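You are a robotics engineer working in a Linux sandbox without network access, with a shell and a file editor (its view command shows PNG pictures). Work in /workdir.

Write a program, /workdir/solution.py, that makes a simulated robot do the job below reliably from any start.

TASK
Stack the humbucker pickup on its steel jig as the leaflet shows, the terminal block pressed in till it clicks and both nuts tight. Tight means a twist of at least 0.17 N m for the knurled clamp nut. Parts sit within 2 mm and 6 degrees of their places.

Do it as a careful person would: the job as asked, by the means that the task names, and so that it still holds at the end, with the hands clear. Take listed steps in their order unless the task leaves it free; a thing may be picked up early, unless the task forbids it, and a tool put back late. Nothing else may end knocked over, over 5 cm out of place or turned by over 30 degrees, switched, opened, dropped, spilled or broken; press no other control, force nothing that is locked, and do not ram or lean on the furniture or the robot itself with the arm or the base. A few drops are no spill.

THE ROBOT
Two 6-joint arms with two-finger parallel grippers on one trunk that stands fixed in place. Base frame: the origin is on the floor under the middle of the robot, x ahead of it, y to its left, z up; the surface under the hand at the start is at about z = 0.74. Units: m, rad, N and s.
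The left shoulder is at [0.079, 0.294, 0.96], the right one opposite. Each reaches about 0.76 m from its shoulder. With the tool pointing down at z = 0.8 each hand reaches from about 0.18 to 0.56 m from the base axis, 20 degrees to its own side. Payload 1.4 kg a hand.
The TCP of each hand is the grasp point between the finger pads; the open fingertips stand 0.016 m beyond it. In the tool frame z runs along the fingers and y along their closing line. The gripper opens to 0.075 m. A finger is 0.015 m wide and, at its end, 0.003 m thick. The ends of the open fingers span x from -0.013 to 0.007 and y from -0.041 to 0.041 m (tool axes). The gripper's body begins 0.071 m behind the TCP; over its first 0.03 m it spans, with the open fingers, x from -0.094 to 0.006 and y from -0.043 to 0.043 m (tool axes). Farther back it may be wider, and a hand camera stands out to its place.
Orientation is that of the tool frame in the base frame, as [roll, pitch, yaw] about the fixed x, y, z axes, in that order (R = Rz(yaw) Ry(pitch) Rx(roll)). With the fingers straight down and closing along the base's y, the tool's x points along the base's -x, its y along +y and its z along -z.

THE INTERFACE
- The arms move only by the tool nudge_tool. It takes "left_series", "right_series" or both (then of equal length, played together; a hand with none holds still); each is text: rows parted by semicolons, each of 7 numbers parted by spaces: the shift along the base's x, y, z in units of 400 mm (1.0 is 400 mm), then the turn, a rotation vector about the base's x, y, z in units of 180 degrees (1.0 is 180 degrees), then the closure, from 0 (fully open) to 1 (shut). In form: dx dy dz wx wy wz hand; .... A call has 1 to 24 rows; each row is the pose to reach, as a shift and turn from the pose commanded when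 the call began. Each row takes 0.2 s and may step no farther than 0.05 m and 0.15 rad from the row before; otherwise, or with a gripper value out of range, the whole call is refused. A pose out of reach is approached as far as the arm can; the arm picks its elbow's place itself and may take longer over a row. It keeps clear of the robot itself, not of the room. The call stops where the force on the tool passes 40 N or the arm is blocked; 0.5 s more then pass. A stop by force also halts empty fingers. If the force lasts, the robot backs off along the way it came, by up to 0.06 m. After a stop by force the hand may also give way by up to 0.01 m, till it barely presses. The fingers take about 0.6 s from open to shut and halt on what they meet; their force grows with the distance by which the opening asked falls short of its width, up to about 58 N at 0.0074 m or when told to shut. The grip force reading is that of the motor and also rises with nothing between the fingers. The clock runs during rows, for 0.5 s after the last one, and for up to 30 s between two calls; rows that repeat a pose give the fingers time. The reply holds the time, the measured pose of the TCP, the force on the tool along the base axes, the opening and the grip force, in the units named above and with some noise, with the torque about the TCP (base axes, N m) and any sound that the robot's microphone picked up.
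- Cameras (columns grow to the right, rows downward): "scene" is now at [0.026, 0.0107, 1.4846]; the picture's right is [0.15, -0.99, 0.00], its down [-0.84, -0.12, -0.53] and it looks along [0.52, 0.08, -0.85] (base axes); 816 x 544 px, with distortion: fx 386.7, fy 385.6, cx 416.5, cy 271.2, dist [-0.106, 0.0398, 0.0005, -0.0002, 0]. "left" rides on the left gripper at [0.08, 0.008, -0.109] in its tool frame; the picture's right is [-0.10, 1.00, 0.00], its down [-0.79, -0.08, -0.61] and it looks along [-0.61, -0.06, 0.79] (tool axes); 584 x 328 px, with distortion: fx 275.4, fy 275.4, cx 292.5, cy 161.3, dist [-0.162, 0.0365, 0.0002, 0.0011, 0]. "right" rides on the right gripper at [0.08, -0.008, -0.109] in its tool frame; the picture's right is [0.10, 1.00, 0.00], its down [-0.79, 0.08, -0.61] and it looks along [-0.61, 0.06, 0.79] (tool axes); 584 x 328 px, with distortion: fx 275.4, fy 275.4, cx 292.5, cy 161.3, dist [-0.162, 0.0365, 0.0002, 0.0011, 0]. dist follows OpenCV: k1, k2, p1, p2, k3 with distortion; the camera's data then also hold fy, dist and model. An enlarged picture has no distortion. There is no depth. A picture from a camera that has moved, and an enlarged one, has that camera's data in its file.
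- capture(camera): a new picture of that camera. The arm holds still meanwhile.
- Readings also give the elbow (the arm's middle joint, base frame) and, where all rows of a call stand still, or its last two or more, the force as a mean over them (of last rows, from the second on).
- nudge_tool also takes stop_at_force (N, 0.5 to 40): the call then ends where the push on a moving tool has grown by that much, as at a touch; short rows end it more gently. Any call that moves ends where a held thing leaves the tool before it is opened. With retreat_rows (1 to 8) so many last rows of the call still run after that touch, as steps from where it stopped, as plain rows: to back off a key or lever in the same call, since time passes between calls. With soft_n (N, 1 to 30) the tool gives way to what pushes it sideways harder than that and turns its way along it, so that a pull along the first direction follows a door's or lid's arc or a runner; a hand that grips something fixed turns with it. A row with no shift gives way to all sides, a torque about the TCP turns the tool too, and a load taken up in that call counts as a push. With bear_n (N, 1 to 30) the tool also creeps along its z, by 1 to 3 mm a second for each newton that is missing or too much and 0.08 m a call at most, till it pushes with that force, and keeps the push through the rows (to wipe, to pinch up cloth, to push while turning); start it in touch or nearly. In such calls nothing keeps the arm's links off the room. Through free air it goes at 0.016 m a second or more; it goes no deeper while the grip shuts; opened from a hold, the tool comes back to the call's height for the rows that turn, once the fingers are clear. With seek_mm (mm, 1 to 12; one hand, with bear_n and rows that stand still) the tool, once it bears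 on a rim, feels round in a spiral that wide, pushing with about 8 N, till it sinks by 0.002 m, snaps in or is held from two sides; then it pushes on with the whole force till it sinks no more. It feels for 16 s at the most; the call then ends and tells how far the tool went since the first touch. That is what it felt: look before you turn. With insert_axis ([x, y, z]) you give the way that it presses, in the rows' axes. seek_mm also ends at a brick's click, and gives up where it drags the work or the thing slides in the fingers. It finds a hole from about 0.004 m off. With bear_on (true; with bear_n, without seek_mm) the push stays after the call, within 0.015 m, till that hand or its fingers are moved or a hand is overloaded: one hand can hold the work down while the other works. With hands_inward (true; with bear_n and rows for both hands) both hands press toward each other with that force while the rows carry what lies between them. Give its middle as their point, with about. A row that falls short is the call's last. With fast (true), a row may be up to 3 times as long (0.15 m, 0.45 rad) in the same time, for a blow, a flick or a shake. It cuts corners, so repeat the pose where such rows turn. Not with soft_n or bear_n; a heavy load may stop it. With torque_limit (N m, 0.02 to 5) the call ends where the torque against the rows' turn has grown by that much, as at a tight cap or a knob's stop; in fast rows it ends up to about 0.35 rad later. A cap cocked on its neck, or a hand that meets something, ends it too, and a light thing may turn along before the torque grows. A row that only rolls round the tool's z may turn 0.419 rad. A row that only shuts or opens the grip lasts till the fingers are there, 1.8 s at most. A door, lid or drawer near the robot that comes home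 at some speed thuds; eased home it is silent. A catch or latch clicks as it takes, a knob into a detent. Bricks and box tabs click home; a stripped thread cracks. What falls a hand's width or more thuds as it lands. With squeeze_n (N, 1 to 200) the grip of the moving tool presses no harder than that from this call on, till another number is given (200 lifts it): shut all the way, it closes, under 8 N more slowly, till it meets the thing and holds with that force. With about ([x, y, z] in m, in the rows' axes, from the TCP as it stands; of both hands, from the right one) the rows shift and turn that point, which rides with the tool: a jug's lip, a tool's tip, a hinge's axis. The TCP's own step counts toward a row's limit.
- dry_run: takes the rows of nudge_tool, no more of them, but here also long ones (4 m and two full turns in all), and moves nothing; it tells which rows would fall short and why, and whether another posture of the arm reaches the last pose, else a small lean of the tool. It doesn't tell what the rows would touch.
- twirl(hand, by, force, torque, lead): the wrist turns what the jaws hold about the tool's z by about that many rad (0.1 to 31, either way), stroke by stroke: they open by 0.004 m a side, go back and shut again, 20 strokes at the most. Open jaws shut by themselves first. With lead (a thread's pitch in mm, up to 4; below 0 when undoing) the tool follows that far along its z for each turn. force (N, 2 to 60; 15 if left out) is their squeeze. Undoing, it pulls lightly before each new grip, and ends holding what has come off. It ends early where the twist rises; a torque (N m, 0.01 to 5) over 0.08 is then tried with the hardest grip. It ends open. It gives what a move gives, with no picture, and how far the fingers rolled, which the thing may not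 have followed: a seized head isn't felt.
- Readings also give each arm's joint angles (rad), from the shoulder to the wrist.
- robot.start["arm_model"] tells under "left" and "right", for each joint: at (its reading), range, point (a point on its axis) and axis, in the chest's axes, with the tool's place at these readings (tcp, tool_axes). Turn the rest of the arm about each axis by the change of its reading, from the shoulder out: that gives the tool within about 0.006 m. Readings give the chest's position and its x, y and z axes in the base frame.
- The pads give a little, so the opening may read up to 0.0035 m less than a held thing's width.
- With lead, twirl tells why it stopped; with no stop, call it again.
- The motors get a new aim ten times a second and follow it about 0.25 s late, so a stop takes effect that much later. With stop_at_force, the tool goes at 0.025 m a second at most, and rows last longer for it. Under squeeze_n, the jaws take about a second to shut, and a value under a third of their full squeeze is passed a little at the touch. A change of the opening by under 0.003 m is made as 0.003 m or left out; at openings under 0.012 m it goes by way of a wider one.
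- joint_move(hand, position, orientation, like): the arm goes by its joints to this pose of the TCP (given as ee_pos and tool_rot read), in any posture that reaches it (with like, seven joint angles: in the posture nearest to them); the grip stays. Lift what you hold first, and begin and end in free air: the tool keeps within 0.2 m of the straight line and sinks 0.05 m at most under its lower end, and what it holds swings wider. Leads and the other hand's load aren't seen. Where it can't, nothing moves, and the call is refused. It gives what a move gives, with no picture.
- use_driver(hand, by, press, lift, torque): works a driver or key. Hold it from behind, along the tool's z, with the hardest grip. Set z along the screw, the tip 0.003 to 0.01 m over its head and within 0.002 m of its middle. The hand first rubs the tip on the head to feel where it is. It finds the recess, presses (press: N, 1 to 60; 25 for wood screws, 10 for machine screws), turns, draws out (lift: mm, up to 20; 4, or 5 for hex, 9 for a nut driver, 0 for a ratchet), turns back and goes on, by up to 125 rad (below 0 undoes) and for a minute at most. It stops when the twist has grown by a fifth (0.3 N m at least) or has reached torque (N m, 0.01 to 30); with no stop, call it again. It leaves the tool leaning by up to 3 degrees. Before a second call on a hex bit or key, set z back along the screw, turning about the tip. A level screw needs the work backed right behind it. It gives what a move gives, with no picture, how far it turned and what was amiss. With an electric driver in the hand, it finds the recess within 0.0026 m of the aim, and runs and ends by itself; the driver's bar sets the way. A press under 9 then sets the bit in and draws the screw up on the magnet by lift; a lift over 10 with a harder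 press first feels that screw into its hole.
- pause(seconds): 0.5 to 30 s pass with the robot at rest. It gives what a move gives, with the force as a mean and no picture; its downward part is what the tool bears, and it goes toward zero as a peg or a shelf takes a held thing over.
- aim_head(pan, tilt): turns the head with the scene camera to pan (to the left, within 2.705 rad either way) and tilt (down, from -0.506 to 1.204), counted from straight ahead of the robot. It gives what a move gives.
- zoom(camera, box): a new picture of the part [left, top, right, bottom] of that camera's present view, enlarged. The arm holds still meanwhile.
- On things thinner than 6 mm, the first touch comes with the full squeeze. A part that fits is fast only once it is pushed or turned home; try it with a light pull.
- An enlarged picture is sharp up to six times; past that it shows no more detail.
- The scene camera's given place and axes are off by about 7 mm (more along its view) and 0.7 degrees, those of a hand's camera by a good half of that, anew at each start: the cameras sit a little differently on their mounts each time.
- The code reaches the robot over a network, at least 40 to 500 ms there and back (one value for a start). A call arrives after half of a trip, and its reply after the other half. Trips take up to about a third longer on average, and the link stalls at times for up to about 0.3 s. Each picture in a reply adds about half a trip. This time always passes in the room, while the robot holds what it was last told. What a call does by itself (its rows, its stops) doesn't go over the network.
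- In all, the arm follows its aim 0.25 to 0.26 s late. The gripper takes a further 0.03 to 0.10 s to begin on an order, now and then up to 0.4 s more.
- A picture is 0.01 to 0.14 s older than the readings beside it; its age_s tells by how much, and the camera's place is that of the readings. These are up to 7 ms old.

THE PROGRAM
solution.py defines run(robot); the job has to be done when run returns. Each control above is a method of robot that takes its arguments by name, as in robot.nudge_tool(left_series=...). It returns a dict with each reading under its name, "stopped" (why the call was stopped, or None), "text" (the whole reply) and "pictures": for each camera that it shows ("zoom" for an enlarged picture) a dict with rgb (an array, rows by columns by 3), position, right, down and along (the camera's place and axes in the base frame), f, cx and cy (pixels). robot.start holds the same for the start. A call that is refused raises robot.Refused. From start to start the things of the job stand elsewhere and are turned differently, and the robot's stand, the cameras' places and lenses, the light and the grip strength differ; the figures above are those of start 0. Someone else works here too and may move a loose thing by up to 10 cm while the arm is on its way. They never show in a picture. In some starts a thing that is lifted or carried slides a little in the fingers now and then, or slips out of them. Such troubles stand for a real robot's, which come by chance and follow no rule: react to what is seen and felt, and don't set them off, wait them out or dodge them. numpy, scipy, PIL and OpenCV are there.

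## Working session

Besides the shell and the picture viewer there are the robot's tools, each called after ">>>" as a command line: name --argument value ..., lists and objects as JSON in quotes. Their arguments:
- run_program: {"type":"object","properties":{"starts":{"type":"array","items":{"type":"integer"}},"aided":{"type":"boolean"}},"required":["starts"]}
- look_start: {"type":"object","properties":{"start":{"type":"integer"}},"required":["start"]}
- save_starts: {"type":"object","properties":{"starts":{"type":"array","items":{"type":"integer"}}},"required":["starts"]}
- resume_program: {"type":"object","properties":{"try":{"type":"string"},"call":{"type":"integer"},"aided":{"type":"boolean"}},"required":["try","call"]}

Start 0 reads:
t: 0.0
left_ee_pos: [0.3388, 0.2017, 0.9693]
left_tool_rot: [-3.138, -0.005, -3.142]
left_contact_force: [0.2, 0.3, 0.0]
left_moment: [-0.01, 0.0, 0.0]
left_gripper_width: 0.0751
left_grasp_force: 0.1
left_joint angles: [0.293, 0.253, 0.0, 1.581, 1.311, 1.567, 0.293]
left_elbow: [0.143, 0.2751, 1.216]
right_ee_pos: [0.3074, -0.1294, 1.0077]
right_tool_rot: [3.137, -0.002, -3.14]
right_contact_force: [0.3, -0.1, 0.4]
right_moment: [-0.01, 0.02, -0.04]
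right_gripper_width: 0.0751
right_grasp_force: 0.0
right_joint angles: [0.527, 0.258, 0.0, 1.424, 1.461, 1.566, 0.525]
right_elbow: [0.135, -0.2561, 1.2151]
chest position: [0.0001, 0.0, 0.96]
chest axes: [[1.0, -0.0002, 0.0], [0.0002, 1.0, 0.0], [0.0, 0.0, 1.0]]
head pan, tilt: [0.147, 1.018]
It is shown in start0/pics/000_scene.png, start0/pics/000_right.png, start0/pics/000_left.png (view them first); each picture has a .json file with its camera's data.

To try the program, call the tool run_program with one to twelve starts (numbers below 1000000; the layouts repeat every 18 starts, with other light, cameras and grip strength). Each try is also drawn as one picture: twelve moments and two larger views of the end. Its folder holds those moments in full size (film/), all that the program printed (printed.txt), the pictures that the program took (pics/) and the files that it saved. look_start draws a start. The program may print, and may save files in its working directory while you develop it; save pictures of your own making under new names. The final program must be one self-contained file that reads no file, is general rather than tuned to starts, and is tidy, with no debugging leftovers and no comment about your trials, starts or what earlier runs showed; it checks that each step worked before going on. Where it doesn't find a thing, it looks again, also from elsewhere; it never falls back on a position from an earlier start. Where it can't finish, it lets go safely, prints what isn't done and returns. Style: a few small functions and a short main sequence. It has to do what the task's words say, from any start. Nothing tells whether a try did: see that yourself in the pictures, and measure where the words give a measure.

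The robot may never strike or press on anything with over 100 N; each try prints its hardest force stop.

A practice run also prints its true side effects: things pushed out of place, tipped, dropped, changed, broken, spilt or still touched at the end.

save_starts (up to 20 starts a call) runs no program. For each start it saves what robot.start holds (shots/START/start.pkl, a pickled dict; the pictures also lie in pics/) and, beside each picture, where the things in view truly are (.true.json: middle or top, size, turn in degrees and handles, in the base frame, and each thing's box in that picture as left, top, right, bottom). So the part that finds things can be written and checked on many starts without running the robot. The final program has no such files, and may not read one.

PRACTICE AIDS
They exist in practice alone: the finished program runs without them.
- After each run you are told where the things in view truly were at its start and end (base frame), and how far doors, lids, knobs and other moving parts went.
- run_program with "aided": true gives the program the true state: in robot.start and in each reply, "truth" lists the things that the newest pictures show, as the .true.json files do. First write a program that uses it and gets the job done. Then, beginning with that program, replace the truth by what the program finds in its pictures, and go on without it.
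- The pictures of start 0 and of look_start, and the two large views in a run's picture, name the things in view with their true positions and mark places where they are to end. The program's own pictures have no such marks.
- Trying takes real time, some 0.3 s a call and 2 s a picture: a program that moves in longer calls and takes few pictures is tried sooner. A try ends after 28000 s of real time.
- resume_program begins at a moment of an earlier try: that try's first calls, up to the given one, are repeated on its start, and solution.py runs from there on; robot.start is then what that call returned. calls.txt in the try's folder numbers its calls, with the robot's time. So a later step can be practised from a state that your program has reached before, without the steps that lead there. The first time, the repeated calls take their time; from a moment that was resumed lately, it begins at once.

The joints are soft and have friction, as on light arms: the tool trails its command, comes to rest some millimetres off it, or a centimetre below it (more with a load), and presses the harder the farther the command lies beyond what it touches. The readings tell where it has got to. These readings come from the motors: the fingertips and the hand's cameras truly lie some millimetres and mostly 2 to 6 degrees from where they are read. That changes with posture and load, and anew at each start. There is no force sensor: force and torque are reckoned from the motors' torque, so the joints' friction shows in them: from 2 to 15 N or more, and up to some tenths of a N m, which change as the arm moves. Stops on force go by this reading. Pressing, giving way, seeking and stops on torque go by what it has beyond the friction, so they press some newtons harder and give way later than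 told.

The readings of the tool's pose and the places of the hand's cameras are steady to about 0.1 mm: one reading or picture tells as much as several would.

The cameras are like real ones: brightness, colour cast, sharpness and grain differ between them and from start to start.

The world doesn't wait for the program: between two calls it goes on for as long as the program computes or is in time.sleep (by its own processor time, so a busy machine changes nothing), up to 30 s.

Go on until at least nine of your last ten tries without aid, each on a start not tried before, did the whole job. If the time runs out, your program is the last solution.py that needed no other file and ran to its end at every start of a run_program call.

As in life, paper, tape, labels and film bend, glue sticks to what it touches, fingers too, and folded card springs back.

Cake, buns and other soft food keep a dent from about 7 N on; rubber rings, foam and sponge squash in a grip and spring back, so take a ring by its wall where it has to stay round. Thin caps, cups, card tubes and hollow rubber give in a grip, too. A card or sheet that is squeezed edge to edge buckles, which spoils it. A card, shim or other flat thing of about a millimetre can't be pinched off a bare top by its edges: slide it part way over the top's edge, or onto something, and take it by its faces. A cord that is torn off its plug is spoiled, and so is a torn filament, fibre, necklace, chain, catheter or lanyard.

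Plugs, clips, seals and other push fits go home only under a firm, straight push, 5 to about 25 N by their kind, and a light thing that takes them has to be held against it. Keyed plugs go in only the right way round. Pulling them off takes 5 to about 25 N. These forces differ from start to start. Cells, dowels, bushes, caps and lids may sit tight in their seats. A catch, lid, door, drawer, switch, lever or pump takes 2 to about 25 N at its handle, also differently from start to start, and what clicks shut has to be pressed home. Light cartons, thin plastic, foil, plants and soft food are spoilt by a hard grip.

```bash
cd /workdir; ls -laR . | head -50; cat start0/pics/*.json; nproc; python3 -c "import numpy,scipy,cv2,PIL;print(numpy.__version__,scipy.__version__,cv2.__version__,PIL.__version__)"
```

```text
.:
total 16
drwxr-xr-x  4 agent agent 4096 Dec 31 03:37 .
drwxr-xr-x 22 root  root  4096 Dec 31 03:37 ..
drwxr-xr-x  2 agent agent 4096 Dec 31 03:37 pics
drwxr-xr-x  3 agent agent 4096 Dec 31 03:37 start0

./pics:
total 8
drwxr-xr-x 2 agent agent 4096 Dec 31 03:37 .
drwxr-xr-x 4 agent agent 4096 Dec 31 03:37 ..

./start0:
total 12
drwxr-xr-x 3 agent agent 4096 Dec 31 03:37 .
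drwxr-xr-x 4 agent agent 4096 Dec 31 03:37 ..
drwxr-xr-x 2 agent agent 4096 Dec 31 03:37 pics

./start0/pics:
total 1252
drwxr-xr-x 2 agent agent   4096 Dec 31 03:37 .
drwxr-xr-x 3 agent agent   4096 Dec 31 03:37 ..
-rw-r--r-- 1 agent agent    275 Jan  1  1970 000_left.json
-rw-r--r-- 1 agent agent 280653 Jan  1  1970 000_left.png
-rw-r--r-- 1 agent agent    275 Jan  1  1970 000_right.json
-rw-r--r-- 1 agent agent 319698 Jan  1  1970 000_right.png
-rw-r--r-- 1 agent agent    274 Jan  1  1970 000_scene.json
-rw-r--r-- 1 agent agent 653404 Jan  1  1970 000_scene.png
{"position": [0.2594, 0.2094, 1.0782], "right": [0.0969, 0.9953, -0.0029], "down": [0.7896, -0.0751, 0.6091], "along": [0.606, -0.0613, -0.7931], "f": 275.4, "cx": 292.5, "cy": 161.3, "fy": 275.4, "dist": [-0.162, 0.0365, 0.0002, 0.0011, 0], "model": "radial", "age_s": 0.03}{"position": [0.2272, -0.1383, 1.1176], "right": [-0.0991, 0.995, 0.0054], "down": [0.7879, 0.0752, 0.6112], "along": [0.6077, 0.0648, -0.7915], "f": 275.4, "cx": 292.5, "cy": 161.3, "fy": 275.4, "dist": [-0.162, 0.0365, 0.0002, 0.0011, 0], "model": "radial", "age_s": 0.046}{"position": [0.026, 0.0107, 1.4846], "right": [0.1458, -0.9893, 0.0], "down": [-0.8419, -0.1241, -0.5251], "along": [0.5195, 0.0766, -0.851], "f": 386.7, "cx": 416.5, "cy": 271.2, "fy": 385.6, "dist": [-0.106, 0.0398, 0.0005, -0.0002, 0], "model": "radial", "age_s": 0.035}2
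2.3.5 1.16.1 4.12.0 12.3.0
```

View /workdir/start0/pics/000_scene.png

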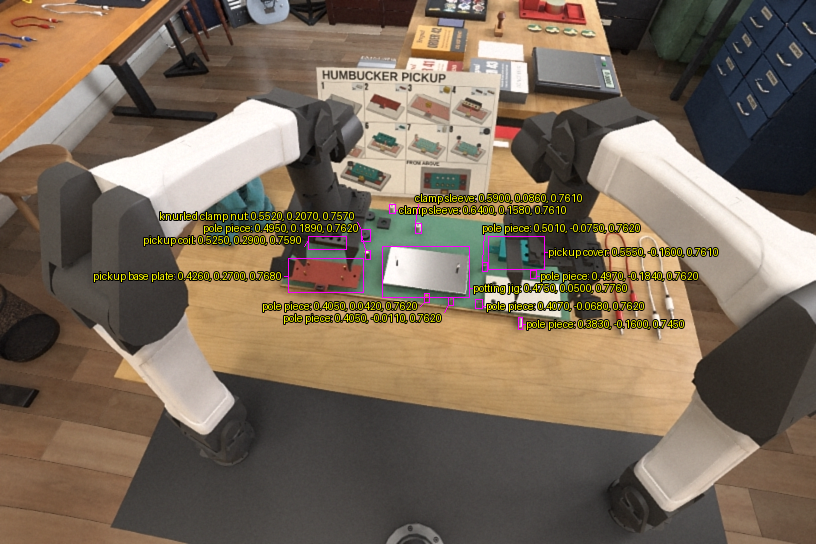

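View /workdir/start0/pics/000_right.png

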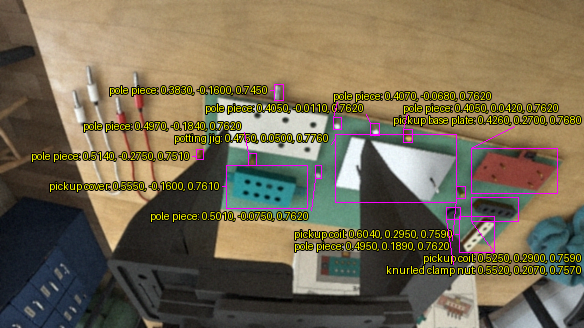

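View /workdir/start0/pics/000_left.png

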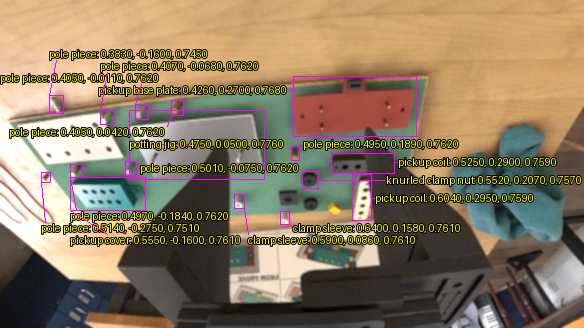

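```bash
cd /workdir; cat > solution.py <<'EOF'
from PIL import Image
def run(robot):
    print({k:v for k,v in robot.start.items() if k not in('pictures',)})
    for n,b in enumerate([[310,60,510,200],[310,60,410,130],[400,60,510,135],[310,115,410,200],[400,120,510,200],[270,190,430,310],[370,190,500,310],[460,210,600,340]]):
        r=robot.zoom(camera='scene',box=b)
        p=r['pictures']['zoom']
        print({k:(v if k!='rgb' else v.shape) for k,v in p.items()})
    print(r['text'])
EOF
```

```text
(no output)
```

>>> run_program --starts '[0]' --aided true

```text
start 0: the program ran to its end; ended at 3 s after 8 calls; force stops 0; side effects: none; picture: runs/001_start0/film.png
truly, at the start (base frame, m): potting jig middle [0.475, 0.05, 0.776], turned -90.0 degrees; pickup base plate middle [0.426, 0.27, 0.768], turned -90.0 degrees; pickup coil middle [0.604, 0.295, 0.759], turned -3.0 degrees; pole piece middle [0.495, 0.189, 0.762], turned 76.0 degrees; pole piece middle [0.405, 0.042, 0.762], turned -178.0 degrees; pole piece middle [0.497, -0.184, 0.762], turned -171.0 degrees; pole piece middle [0.514, -0.275, 0.751], turned 46.0 degrees; pickup coil middle [0.525, 0.29, 0.759], turned -93.0 degrees; pole piece middle [0.405, -0.011, 0.762], turned 153.0 degrees; pole piece middle [0.407, -0.068, 0.762], turned -48.0 degrees; pole piece middle [0.383, -0.16, 0.745], turned 91.0 degrees; pole piece middle [0.501, -0.075, 0.762], turned 122.0 degrees; pickup cover middle [0.555, -0.16, 0.761], turned -93.0 degrees; clamp sleeve middle [0.64, 0.158, 0.761], turned -34.0 degrees; clamp sleeve middle [0.59, 0.086, 0.761], turned -22.0 degrees; knurled clamp nut middle [0.552, 0.207, 0.757], turned 102.0 degrees
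truly, at the end (base frame, m): potting jig middle [0.475, 0.05, 0.776], turned -90.0 degrees; pickup base plate middle [0.426, 0.27, 0.768], turned -90.0 degrees; pickup coil middle [0.604, 0.295, 0.759], turned -3.0 degrees; pole piece middle [0.495, 0.189, 0.762], turned 76.0 degrees; pole piece middle [0.405, 0.042, 0.762], turned -178.0 degrees; pole piece middle [0.497, -0.184, 0.762], turned -171.0 degrees; pole piece middle [0.514, -0.275, 0.751], turned 46.0 degrees; pickup coil middle [0.525, 0.29, 0.759], turned -93.0 degrees; pole piece middle [0.405, -0.011, 0.762], turned 153.0 degrees; pole piece middle [0.407, -0.068, 0.762], turned -48.0 degrees; pole piece middle [0.383, -0.16, 0.745], turned 91.0 degrees; pole piece middle [0.501, -0.075, 0.762], turned 122.0 degrees; pickup cover middle [0.555, -0.16, 0.761], turned -93.0 degrees; clamp sleeve middle [0.64, 0.158, 0.761], turned -34.0 degrees; clamp sleeve middle [0.59, 0.086, 0.761], turned -22.0 degrees; knurled clamp nut middle [0.552, 0.207, 0.757], turned 102.0 degrees
1103, 0.2139], [0.3516, -0.13, 0.1786]], 'axis': [[0.0, 0.0, 1.0], [-0.5031, 0.8642, 0.0], [0.0, 0.0, 0.0], [-0.5031, 0.8642, 0.0], [-0.5031, 0.8642, 0.0], [-0.8642, -0.5031, -0.0003], [-0.0022, 0.0045, -1.0]], 'slides': [False, False, False, False, False, False, False], 'tcp': [0.3073, -0.1295, 0.0477], 'tool_axes': [[-1.0, -0.0013, 0.0022], [-0.0013, 1.0, 0.0045], [-0.0022, 0.0045, -1.0]]}}}
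{'position': array([0.026 , 0.0107, 1.4846]), 'right': array([ 0.146 , -0.9893,  0.    ]), 'down': array([-0.8419, -0.1243, -0.5251]), 'along': array([ 0.5195,  0.0767, -0.851 ]), 'f': 1413.1, 'cx': 432.7, 'cy': 803.7, 'age_s': 0.018, 'rgb': (542, 816, 3)}
{'position': array([0.026 , 0.0107, 1.4846]), 'right': array([ 0.146 , -0.9893,  0.    ]), 'down': array([-0.8419, -0.1243, -0.5251]), 'along': array([ 0.5195,  0.0767, -0.851 ]), 'f': 2747.9, 'cx': 824.2, 'cy': 1562.9, 'age_s': 0.024, 'rgb': (542, 816, 3)}
{'position': array([0.026 , 0.0107, 1.4846]), 'right': array([ 0.146 , -0.9893,  0.    ]), 'down': array([-0.8419, -0.1243, -0.5251]), 'along': array([ 0.5195,  0.0767, -0.851 ]), 'f': 2580.8, 'cx': 141.1, 'cy': 1466.1, 'age_s': 0.02, 'rgb': (542, 816, 3)}
{'position': array([0.026 , 0.0107, 1.4846]), 'right': array([ 0.146 , -0.9893,  0.    ]), 'down': array([-0.8419, -0.1243, -0.5251]), 'along': array([ 0.5195,  0.0767, -0.851 ]), 'f': 2355.7, 'cx': 760.2, 'cy': 978.4, 'age_s': 0.049, 'rgb': (542, 816, 3)}
{'position': array([0.026 , 0.0107, 1.4846]), 'right': array([ 0.146 , -0.9893,  0.    ]), 'down': array([-0.8419, -0.1243, -0.5251]), 'along': array([ 0.5195,  0.0767, -0.851 ]), 'f': 2512.5, 'cx': 151.5, 'cy': 1007.5, 'age_s': 0.032, 'rgb': (542, 816, 3)}
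{'position': array([0.026 , 0.0107, 1.4846]), 'right': array([ 0.146 , -0.9893,  0.    ]), 'down': array([-0.8419, -0.1243, -0.5251]), 'along': array([ 0.5195,  0.0767, -0.851 ]), 'f': 1710.0, 'cx': 708.1, 'cy': 367.1, 'age_s': 0.018, 'rgb': (542, 816, 3)}
{'position': array([0.026 , 0.0107, 1.4846]), 'right': array([ 0.146 , -0.9893,  0.    ]), 'down': array([-0.8419, -0.1243, -0.5251]), 'along': array([ 0.5195,  0.0767, -0.851 ]), 'f': 1726.1, 'cx': 324.1, 'cy': 367.0, 'age_s': 0.047, 'rgb': (542, 816, 3)}
{'position': array([0.026 , 0.0107, 1.4846]), 'right': array([ 0.146 , -0.9893,  0.    ]), 'down': array([-0.8419, -0.1243, -0.5251]), 'along': array([ 0.5195,  0.0767, -0.851 ]), 'f': 1565.8, 'cx': -61.7, 'cy': 255.1, 'age_s': 0.03, 'rgb': (542, 816, 3)}
4.05 times; it has an f, cx and cy of its own
```

>>> save_starts --starts '[0,1,2,3,4,5,6,7,8,9,10,11,12,13,14,15,16,17]'

```text
shots/0: start.pkl, pics/000_scene.true.json, pics/000_right.true.json, pics/000_left.true.json
shots/1: start.pkl, pics/000_scene.true.json, pics/000_right.true.json, pics/000_left.true.json
shots/2: start.pkl, pics/000_scene.true.json, pics/000_right.true.json, pics/000_left.true.json
shots/3: start.pkl, pics/000_scene.true.json, pics/000_right.true.json, pics/000_left.true.json
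shots/4: start.pkl, pics/000_scene.true.json, pics/000_right.true.json, pics/000_left.true.json
shots/5: start.pkl, pics/000_scene.true.json, pics/000_right.true.json, pics/000_left.true.json
shots/6: start.pkl, pics/000_scene.true.json, pics/000_right.true.json, pics/000_left.true.json
shots/7: start.pkl, pics/000_scene.true.json, pics/000_right.true.json, pics/000_left.true.json
shots/8: start.pkl, pics/000_scene.true.json, pics/000_right.true.json, pics/000_left.true.json
shots/9: start.pkl, pics/000_scene.true.json, pics/000_right.true.json, pics/000_left.true.json
shots/10: start.pkl, pics/000_scene.true.json, pics/000_right.true.json, pics/000_left.true.json
shots/11: start.pkl, pics/000_scene.true.json, pics/000_right.true.json, pics/000_left.true.json
shots/12: start.pkl, pics/000_scene.true.json, pics/000_right.true.json, pics/000_left.true.json
shots/13: start.pkl, pics/000_scene.true.json, pics/000_right.true.json, pics/000_left.true.json
shots/14: start.pkl, pics/000_scene.true.json, pics/000_right.true.json, pics/000_left.true.json
shots/15: start.pkl, pics/000_scene.true.json, pics/000_right.true.json, pics/000_left.true.json
shots/16: start.pkl, pics/000_scene.true.json, pics/000_right.true.json, pics/000_left.true.json
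shots/17: start.pkl, pics/000_scene.true.json, pics/000_right.true.json, pics/000_left.true.json
```

```bash
cd /workdir; ls -R runs | head -60; cat runs/001_start0/printed.txt | head -c 9000; echo; cat runs/001_start0/calls.txt; cat shots/0/pics/000_scene.true.json
```

```text
runs:
001_start0

runs/001_start0:
calls.txt
film
film.png
pics
printed.txt
solution.py

runs/001_start0/film:
00_0s.png
01_0s.png
02_0s.png
03_0s.png
04_0s.png
05_0s.png
06_3s.png
07_3s.png
08_3s.png
09_3s.png
10_3s.png
11_3s.png

runs/001_start0/pics:
000_left.json
000_left.png
000_right.json
000_right.png
000_scene.json
000_scene.png
001_zoom.json
001_zoom.png
002_zoom.json
002_zoom.png
003_zoom.json
003_zoom.png
004_zoom.json
004_zoom.png
005_zoom.json
005_zoom.png
006_zoom.json
006_zoom.png
007_zoom.json
007_zoom.png
008_zoom.json
008_zoom.png
{'stopped': None, 'text': 't: 0.0\nleft_ee_pos: [0.3388, 0.2017, 0.9693]\nleft_tool_rot: [-3.138, -0.005, -3.142]\nleft_contact_force: [0.2, 0.3, 0.0]\nleft_moment: [-0.01, 0.0, 0.0]\nleft_gripper_width: 0.0751\nleft_grasp_force: 0.1\nleft_joint angles: [0.293, 0.253, 0.0, 1.581, 1.311, 1.567, 0.293]\nleft_elbow: [0.143, 0.2751, 1.216]\nright_ee_pos: [0.3074, -0.1294, 1.0077]\nright_tool_rot: [3.137, -0.002, -3.14]\nright_contact_force: [0.3, -0.1, 0.4]\nright_moment: [-0.01, 0.02, -0.04]\nright_gripper_width: 0.0751\nright_grasp_force: 0.0\nright_joint angles: [0.527, 0.258, 0.0, 1.424, 1.461, 1.566, 0.525]\nright_elbow: [0.135, -0.2561, 1.2151]\nchest position: [0.0001, 0.0, 0.96]\nchest axes: [[1.0, -0.0002, 0.0], [0.0002, 1.0, 0.0], [0.0, 0.0, 1.0]]\nhead pan, tilt: [0.147, 1.018]', 't': 0.0, 'left_ee_pos': [0.3388, 0.2017, 0.9693], 'left_tool_rot': [-3.138, -0.005, -3.142], 'left_contact_force': [0.2, 0.3, 0.0], 'left_moment': [-0.01, 0.0, 0.0],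 'left_gripper_width': 0.0751, 'left_grasp_force': 0.1, 'left_joint angles': [0.293, 0.253, 0.0, 1.581, 1.311, 1.567, 0.293], 'left_elbow': [0.143, 0.2751, 1.216], 'right_ee_pos': [0.3074, -0.1294, 1.0077], 'right_tool_rot': [3.137, -0.002, -3.14], 'right_contact_force': [0.3, -0.1, 0.4], 'right_moment': [-0.01, 0.02, -0.04], 'right_gripper_width': 0.0751, 'right_grasp_force': 0.0, 'right_joint angles': [0.527, 0.258, 0.0, 1.424, 1.461, 1.566, 0.525], 'right_elbow': [0.135, -0.2561, 1.2151], 'chest position': [0.0001, 0.0, 0.96], 'chest axes': [[1.0, -0.0002, 0.0], [0.0002, 1.0, 0.0], [0.0, 0.0, 1.0]], 'head pan, tilt': [0.147, 1.018], 'truth': [{'name': 'potting jig', 'centre': [0.475, 0.05, 0.776], 'size': [0.18, 0.1, 0.05], 'yaw': -90.0, 'tilt': 0, 'foot_top_z': [0.751, 0.801]}, {'name': 'pickup base plate', 'centre': [0.426, 0.27, 0.768], 'size': [0.154, 0.077, 0.016], 'yaw': -90.0, 'tilt': 0, 'foot_top_z': [0.76, 0.776]}, {'name': 'pickup coil', 'centre': [0.604, 0.295, 0.759], 'size': [0.096, 0.024, 0.016], 'yaw': -3.0, 'tilt': 0, 'foot_top_z': [0.751, 0.767]}, {'name': 'pole piece', 'centre': [0.495, 0.189, 0.762], 'size': [0.01, 0.009, 0.023], 'yaw': 76.0, 'tilt': 0, 'foot_top_z': [0.751, 0.774]}, {'name': 'pole piece', 'centre': [0.405, 0.042, 0.762], 'size': [0.01, 0.009, 0.023], 'yaw': -178.0, 'tilt': 0, 'foot_top_z': [0.751, 0.774]}, {'name': 'pole piece', 'centre': [0.497, -0.184, 0.762], 'size': [0.01, 0.009, 0.023], 'yaw': -171.0, 'tilt': 0, 'foot_top_z': [0.751, 0.774]}, {'name': 'pole piece', 'centre': [0.514, -0.275, 0.751], 'size': [0.01, 0.009, 0.023], 'yaw': 46.0, 'tilt': 0, 'foot_top_z': [0.74, 0.763]}, {'name': 'pickup coil', 'centre': [0.525, 0.29, 0.759], 'size': [0.096, 0.024, 0.016], 'yaw': -93.0, 'tilt': 0, 'foot_top_z': [0.751, 0.767]}, {'name':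 'pole piece', 'centre': [0.405, -0.011, 0.762], 'size': [0.01, 0.009, 0.023], 'yaw': 153.0, 'tilt': 0, 'foot_top_z': [0.751, 0.774]}, {'name': 'pole piece', 'centre': [0.407, -0.068, 0.762], 'size': [0.01, 0.009, 0.023], 'yaw': -48.0, 'tilt': 0, 'foot_top_z': [0.751, 0.774]}, {'name': 'pole piece', 'centre': [0.383, -0.16, 0.745], 'size': [0.01, 0.009, 0.023], 'yaw': 91.0, 'tilt': 90, 'foot_top_z': [0.74, 0.749]}, {'name': 'pole piece', 'centre': [0.501, -0.075, 0.762], 'size': [0.01, 0.009, 0.023], 'yaw': 122.0, 'tilt': 0, 'foot_top_z': [0.751, 0.774]}, {'name': 'pickup cover', 'centre': [0.555, -0.16, 0.761], 'size': [0.152, 0.058, 0.02], 'yaw': -93.0, 'tilt': 0, 'foot_top_z': [0.751, 0.77]}, {'name': 'clamp sleeve', 'centre': [0.64, 0.158, 0.761], 'size': [0.014, 0.014, 0.02], 'yaw': -34.0, 'tilt': 0, 'foot_top_z': [0.751, 0.771]}, {'name': 'clamp sleeve', 'centre': [0.59, 0.086, 0.761], 'size': [0.014, 0.014, 0.02], 'yaw': -22.0, 'tilt': 0, 'foot_top_z': [0.751, 0.771]}, {'name': 'knurled clamp nut', 'centre': [0.552, 0.207, 0.757], 'size': [0.025, 0.025, 0.012], 'yaw': 102.0, 'tilt': 0, 'foot_top_z': [0.751, 0.763]}], 'arm_model': {'left': {'at': [0.29339, 0.2536, 0.0, 1.58127, 1.31057, 1.56643, 0.29304], 'range': [[-2.58309, 3.01942], [-1.53589, 2.05949], [0.0, 0.0], [0.03491, 3.05433], [-1.53589, 1.53589], [0.03491, 3.10669], [-2.05949, 2.05949]], 'point': [[0.06, 0.3, -0.0409], [0.0791, 0.2942, 0.0], [0.0791, 0.2942, 0.0], [0.1425, 0.275, 0.2556], [0.3839, 0.2021, 0.2495], [0.4215, 0.1908, 0.1754], [0.3835, 0.2021, 0.1402]], 'axis': [[0.0, 0.0, -1.0], [0.2891, 0.9573, 0.0], [0.0, 0.0, 0.0], [0.2891, 0.9573, 0.0], [0.2891, 0.9573, 0.0], [0.9573, -0.2891, -0.0038], [0.0049, 0.003, 1.0]], 'slides': [False, False, False, False, False, False, False], 'tcp': [0.3389,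 0.2017, 0.0094], 'tool_axes': [[-1.0, 0.0002, 0.0049], [0.0002, 1.0, -0.003], [-0.0049, -0.003, -1.0]]}, 'right': {'at': [0.52726, 0.25796, 0.0, 1.42332, 1.45997, 1.56573, 0.52604], 'range': [[-2.58309, 3.01942], [-1.53589, 2.05949], [0.0, 0.0], [0.03491, 3.05433], [-1.53589, 1.53589], [0.03491, 3.10669], [-2.05949, 2.05949]], 'point': [[0.06, -0.3, -0.0409], [0.0773, -0.2899, 0.0], [0.0773, -0.2899, 0.0], [0.1355, -0.256, 0.2553], [0.3516, -0.1302, 0.2879], [0.3858, -0.1103, 0.2139], [0.3516, -0.13, 0.1786]], 'axis': [[0.0, 0.0, 1.0], [-0.5031, 0.8642, 0.0], [0.0, 0.0, 0.0], [-0.5031, 0.8642, 0.0], [-0.5031, 0.8642, 0.0], [-0.8642, -0.5031, -0.0003], [-0.0022, 0.0045, -1.0]], 'slides': [False, False, False, False, False, False, False], 'tcp': [0.3073, -0.1295, 0.0477], 'tool_axes': [[-1.0, -0.0013, 0.0022], [-0.0013, 1.0, 0.0045], [-0.0022, 0.0045, -1.0]]}}}
{'position': array([0.026 , 0.0107, 1.4846]), 'right': array([ 0.146 , -0.9893,  0.    ]), 'down': array([-0.8419, -0.1243, -0.5251]), 'along': array([ 0.5195,  0.0767, -0.851 ]), 'f': 1413.1, 'cx': 432.7, 'cy': 803.7, 'age_s': 0.018, 'rgb': (542, 816, 3)}
{'position': array([0.026 , 0.0107, 1.4846]), 'right': array([ 0.146 , -0.9893,  0.    ]), 'down': array([-0.8419, -0.1243, -0.5251]), 'along': array([ 0.5195,  0.0767, -0.851 ]), 'f': 2747.9, 'cx': 824.2, 'cy': 1562.9, 'age_s': 0.024, 'rgb': (542, 816, 3)}
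{'position': array([0.026 , 0.0107, 1.4846]), 'right': array([ 0.146 , -0.9893,  0.    ]), 'down': array([-0.8419, -0.1243, -0.5251]), 'along': array([ 0.5195,  0.0767, -0.851 ]), 'f': 2580.8, 'cx': 141.1, 'cy': 1466.1, 'age_s': 0.02, 'rgb': (542, 816, 3)}
{'position': array([0.026 , 0.0107, 1.4846]), 'right': array([ 0.146 , -0.9893,  0.    ]), 'down': array([-0.8419, -0.1243, -0.5251]), 'along': array([ 0.5195,  0.0767, -0.851 ]), 'f': 2355.7, 'cx': 760.2, 'cy': 978.4, 'age_s': 0.049, 'rgb': (542, 816, 3)}
{'position': array([0.026 , 0.0107, 1.4846]), 'right': array([ 0.146 , -0.9893,  0.    ]), 'down': array([-0.8419, -0.1243, -0.5251]), 'along': array([ 0.5195,  0.0767, -0.851 ]), 'f': 2512.5, 'cx': 151.5, 'cy': 1007.5, 'age_s': 0.032, 'rgb': (542, 816, 3)}
{'position': array([0.026 , 0.0107, 1.4846]), 'right': array([ 0.146 , -0.9893,  0.    ]), 'down': array([-0.8419, -0.1243, -0.5251]), 'along': array([ 0.5195,  0.0767, -0.851 ]), 'f': 1710.0, 'cx': 708.1, 'cy': 367.1, 'age_s': 0.018, 'rgb': (542, 816, 3)}
{'position': array([0.026 , 0.0107, 1.4846]), 'right': array([ 0.146 , -0.9893,  0.    ]), 'down': array([-0.8419, -0.1243, -0.5251]), 'along': array([ 0.5195,  0.0767, -0.851 ]), 'f': 1726.1, 'cx': 324.1, 'cy': 367.0, 'age_s': 0.047, 'rgb': (542, 816, 3)}
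{'position': array([0.026 , 0.0107, 1.4846]), 'right': array([ 0.146 , -0.9893,  0.    ]), 'down': array([-0.8419, -0.1243, -0.5251]), 'along': array([ 0.5195,  0.0767, -0.851 ]), 'f': 1565.8, 'cx': -61.7, 'cy': 255.1, 'age_s': 0.03, 'rgb': (542, 816, 3)}
4.05 times; it has an f, cx and cy of its own

1 0.1 s zoom
2 0.5 s zoom
3 0.8 s zoom
4 1.1 s zoom
5 1.5 s zoom
6 1.8 s zoom
7 2.1 s zoom
8 2.5 s zoom
{"time_s": 0.0, "things": [{"name": "potting jig", "centre": [0.475, 0.05, 0.776], "size": [0.18, 0.1, 0.05], "yaw": -90.0, "tilt": 0, "foot_top_z": [0.751, 0.801], "box": [382, 246, 469, 297]}, {"name": "pickup base plate", "centre": [0.426, 0.27, 0.768], "size": [0.154, 0.077, 0.016], "yaw": -90.0, "tilt": 0, "foot_top_z": [0.76, 0.776], "box": [288, 258, 363, 292]}, {"name": "pickup coil", "centre": [0.604, 0.295, 0.759], "size": [0.096, 0.024, 0.016], "yaw": -3.0, "tilt": 0, "foot_top_z": [0.751, 0.767]}, {"name": "pole piece", "centre": [0.495, 0.189, 0.762], "size": [0.01, 0.009, 0.023], "yaw": 76.0, "tilt": 0, "foot_top_z": [0.751, 0.774], "box": [365, 250, 370, 259]}, {"name": "pole piece", "centre": [0.405, 0.042, 0.762], "size": [0.01, 0.009, 0.023], "yaw": -178.0, "tilt": 0, "foot_top_z": [0.751, 0.774], "box": [424, 293, 429, 302]}, {"name": "pole piece", "centre": [0.497, -0.184, 0.762], "size": [0.01, 0.009, 0.023], "yaw": -171.0, "tilt": 0, "foot_top_z": [0.751, 0.774], "box": [530, 270, 536, 278]}, {"name": "pole piece", "centre": [0.514, -0.275, 0.751], "size": [0.01, 0.009, 0.023], "yaw": 46.0, "tilt": 0, "foot_top_z": [0.74, 0.763]}, {"name": "pickup coil", "centre": [0.525, 0.29, 0.759], "size": [0.096, 0.024, 0.016], "yaw": -93.0, "tilt": 0, "foot_top_z": [0.751, 0.767], "box": [308, 236, 346, 249]}, {"name": "pole piece", "centre": [0.405, -0.011, 0.762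], "size": [0.01, 0.009, 0.023], "yaw": 153.0, "tilt": 0, "foot_top_z": [0.751, 0.774], "box": [448, 297, 453, 305]}, {"name": "pole piece", "centre": [0.407, -0.068, 0.762], "size": [0.01, 0.009, 0.023], "yaw": -48.0, "tilt": 0, "foot_top_z": [0.751, 0.774], "box": [475, 299, 482, 308]}, {"name": "pole piece", "centre": [0.383, -0.16, 0.745], "size": [0.01, 0.009, 0.023], "yaw": 91.0, "tilt": 90, "foot_top_z": [0.74, 0.749], "box": [518, 317, 522, 329]}, {"name": "pole piece", "centre": [0.501, -0.075, 0.762], "size": [0.01, 0.009, 0.023], "yaw": 122.0, "tilt": 0, "foot_top_z": [0.751, 0.774], "box": [482, 262, 487, 271]}, {"name": "pickup cover", "centre": [0.555, -0.16, 0.761], "size": [0.152, 0.058, 0.02], "yaw": -93.0, "tilt": 0, "foot_top_z": [0.751, 0.77], "box": [488, 236, 544, 269]}, {"name": "clamp sleeve", "centre": [0.64, 0.158, 0.761], "size": [0.014, 0.014, 0.02], "yaw": -34.0, "tilt": 0, "foot_top_z": [0.751, 0.771], "box": [389, 204, 395, 213]}, {"name": "clamp sleeve", "centre": [0.59, 0.086, 0.761], "size": [0.014, 0.014, 0.02], "yaw": -22.0, "tilt": 0, "foot_top_z": [0.751, 0.771], "box": [415, 223, 421, 233]}, {"name": "knurled clamp nut", "centre": [0.552, 0.207, 0.757], "size": [0.025, 0.025, 0.012], "yaw": 102.0, "tilt": 0, "foot_top_z": [0.751, 0.763], "box": [361, 229, 370, 241]}]}
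```

View /workdir/runs/001_start0/film.png

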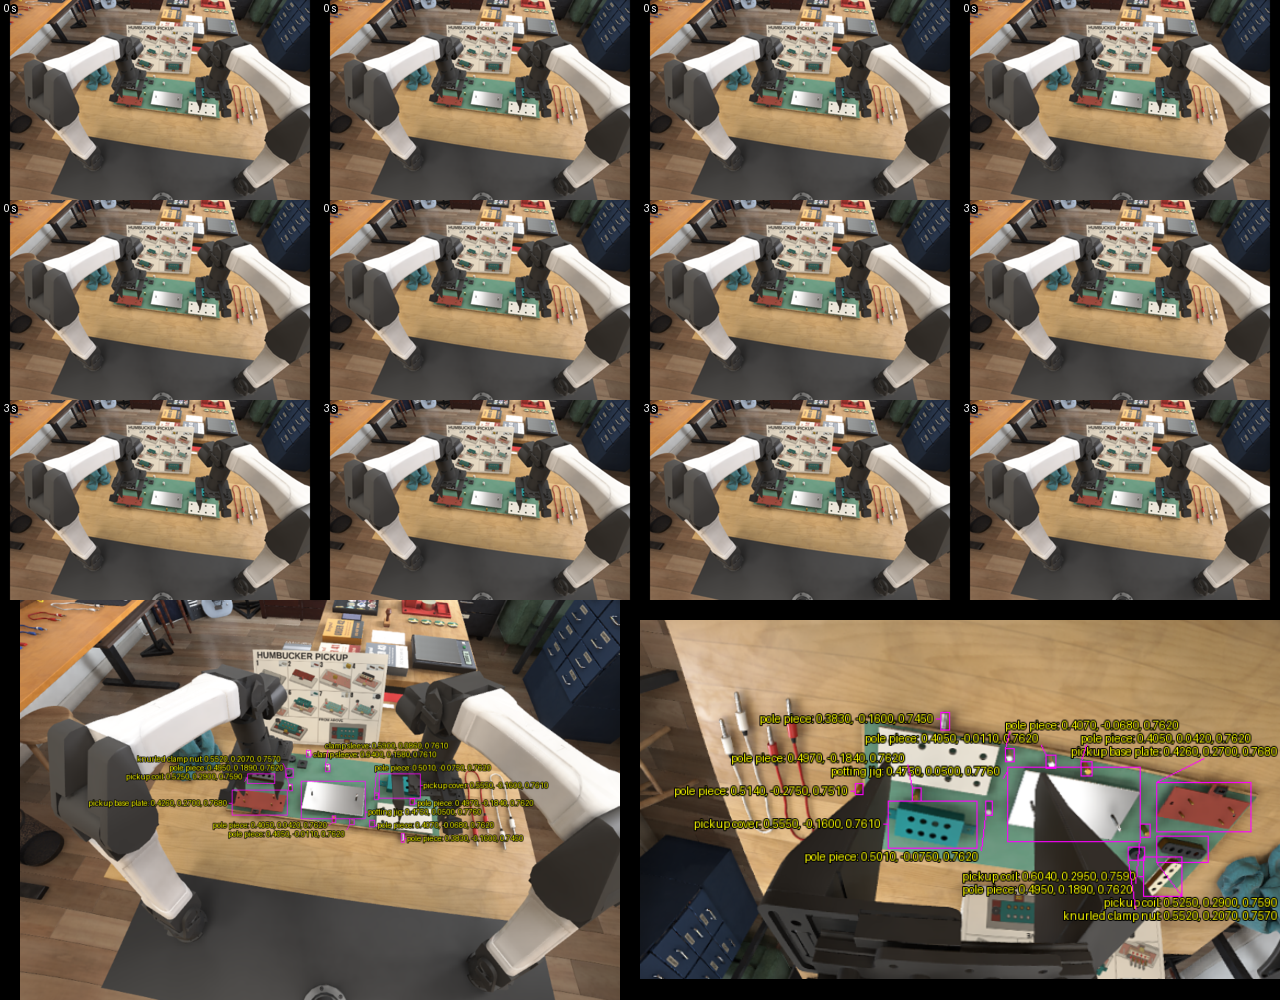

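View /workdir/runs/001_start0/pics/001_zoom.png

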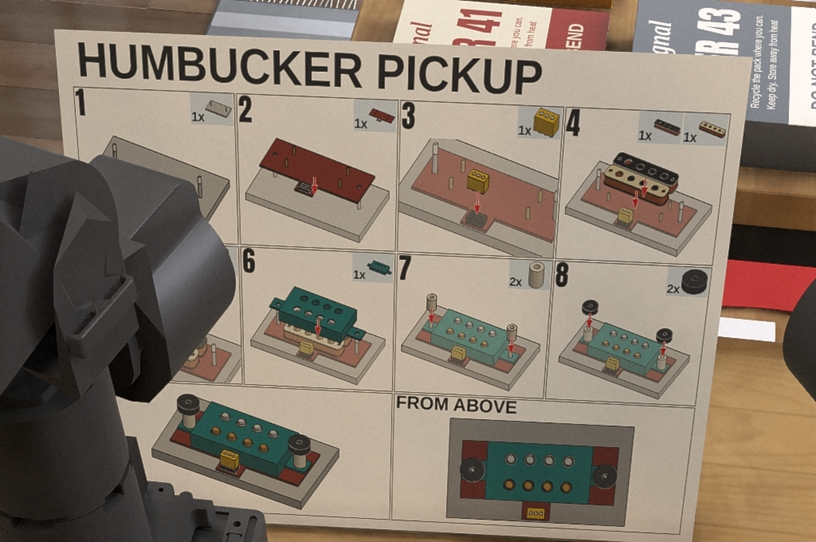

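View /workdir/runs/001_start0/pics/007_zoom.png

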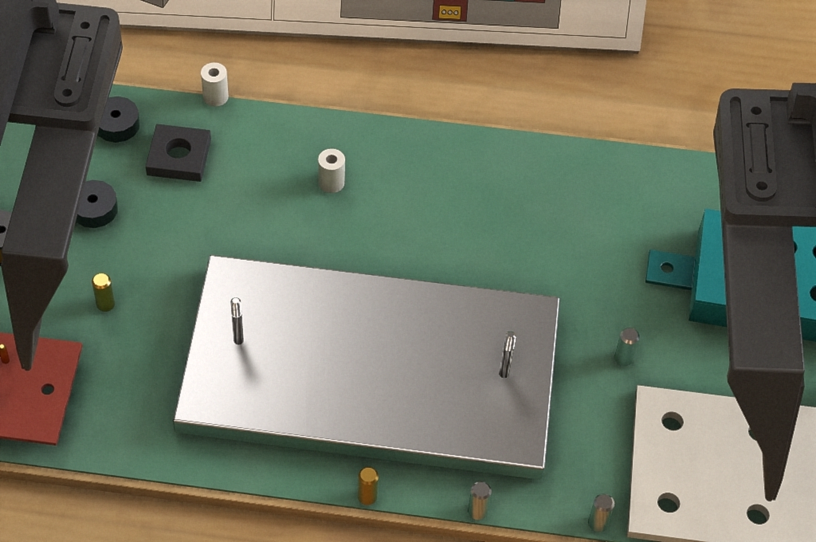

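```bash
cd /workdir; python3 - <<'EOF'
from PIL import Image
import pickle, numpy as np
ims=[]
for s in range(18):
    d=pickle.load(open(f'shots/{s}/start.pkl','rb'))
    p=d['pictures']['scene']
    ims.append(Image.fromarray(p['rgb']).crop((208,30,648,370)))
    print(s,d['head pan, tilt'],np.round(p['position'],3),d['left_ee_pos'],d['right_ee_pos'],p['rgb'].shape,round(p['f'],1), d['chest position'])
for k in range(2):
    W=Image.new('RGB',(440*3,340*3))
    for i in range(9): W.paste(ims[k*9+i],(440*(i%3),340*(i//3)))
    W.save(f'/tmp/sheet{k}.png')
print(p.keys())
EOF
```

```text
0 [0.147, 1.018] [0.026 0.011 1.485] [0.3388, 0.2017, 0.9693] [0.3074, -0.1294, 1.0077] (544, 816, 3) 386.7 [0.0001, 0.0, 0.96]
1 [0.131, 1.011] [0.027 0.01  1.485] [0.3158, 0.1116, 0.9694] [0.2949, -0.1571, 1.0058] (544, 816, 3) 461.8 [0.0, -0.0001, 0.96]
2 [-0.021, 1.007] [ 0.028 -0.002  1.485] [0.3163, 0.1042, 0.9707] [0.2612, -0.4618, 1.0198] (544, 816, 3) 436.4 [-0.0002, -0.0001, 0.9602]
3 [0.188, 1.03] [0.025 0.014 1.484] [0.3173, 0.108, 0.9695] [0.2974, -0.1526, 0.9693] (544, 816, 3) 397.5 [0.0001, 0.0, 0.96]
4 [0.042, 1.066] [0.023 0.003 1.481] [0.2596, 0.4671, 0.9697] [0.2636, -0.4587, 0.9691] (544, 816, 3) 467.5 [-0.0, -0.0, 0.9601]
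5 [0.176, 0.998] [0.027 0.013 1.486] [0.3018, 0.1412, 0.97] [0.3039, -0.1322, 0.9697] (544, 816, 3) 414.1 [0.0001, -0.0, 0.96]
6 [0.12, 1.011] [0.027 0.009 1.484] [0.2581, 0.4702, 0.9976] [0.3001, -0.1474, 0.9897] (544, 816, 3) 392.0 [0.0, 0.0, 0.9599]
7 [0.152, 1.018] [0.026 0.011 1.484] [0.3363, 0.2094, 0.9694] [0.3168, -0.1049, 0.9694] (544, 816, 3) 405.1 [-0.0001, -0.0001, 0.96]
8 [-0.166, 0.927] [ 0.032 -0.013  1.492] [0.2662, 0.4533, 1.0198] [0.2552, -0.4673, 0.9937] (544, 816, 3) 386.7 [-0.0001, -0.0001, 0.9599]
9 [0.093, 1.009] [0.027 0.007 1.485] [0.2566, 0.4683, 0.9688] [0.3049, -0.1368, 0.9696] (544, 816, 3) 446.8 [0.0001, -0.0001, 0.9599]
10 [0.166, 1.026] [0.025 0.012 1.484] [0.2817, 0.4373, 0.9686] [0.2851, -0.1731, 1.0102] (544, 816, 3) 453.5 [-0.0002, 0.0002, 0.9601]
11 [0.3, 0.969] [0.027 0.023 1.488] [0.3587, 0.2816, 0.974] [0.2903, -0.4175, 0.9971] (544, 816, 3) 375.7 [-0.0001, -0.0002, 0.9602]
12 [0.19, 1.012] [0.026 0.014 1.485] [0.3192, 0.2317, 0.97] [0.296, -0.4118, 0.9685] (544, 816, 3) 372.6 [-0.0001, -0.0001, 0.9599]
13 [0.229, 1.004] [0.026 0.017 1.486] [0.3467, 0.1884, 0.9703] [0.2632, -0.0712, 0.9703] (544, 816, 3) 406.5 [0.0, -0.0001, 0.9602]
14 [0.204, 1.009] [0.026 0.015 1.485] [0.3286, 0.2208, 0.9695] [0.2657, -0.0651, 0.9691] (544, 816, 3) 372.7 [0.0001, -0.0, 0.9599]
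15 [0.005, 0.899] [0.035 0.    1.494] [0.299, 0.1489, 0.9694] [0.3051, -0.1326, 0.9687] (544, 816, 3) 341.4 [0.0, 0.0001, 0.9599]
16 [0.438, 1.082] [0.016 0.029 1.48 ] [0.2993, 0.3688, 0.9695] [0.3112, -0.3623, 0.9655] (544, 816, 3) 438.5 [0.0, -0.0, 0.9601]
17 [0.325, 1.03] [0.022 0.023 1.484] [0.3154, 0.1133, 0.9702] [0.2544, -0.4751, 0.9688] (544, 816, 3) 430.0 [-0.0001, 0.0, 0.96]
dict_keys(['position', 'right', 'down', 'along', 'f', 'cx', 'cy', 'fy', 'dist', 'model', 'age_s', 'rgb'])
```

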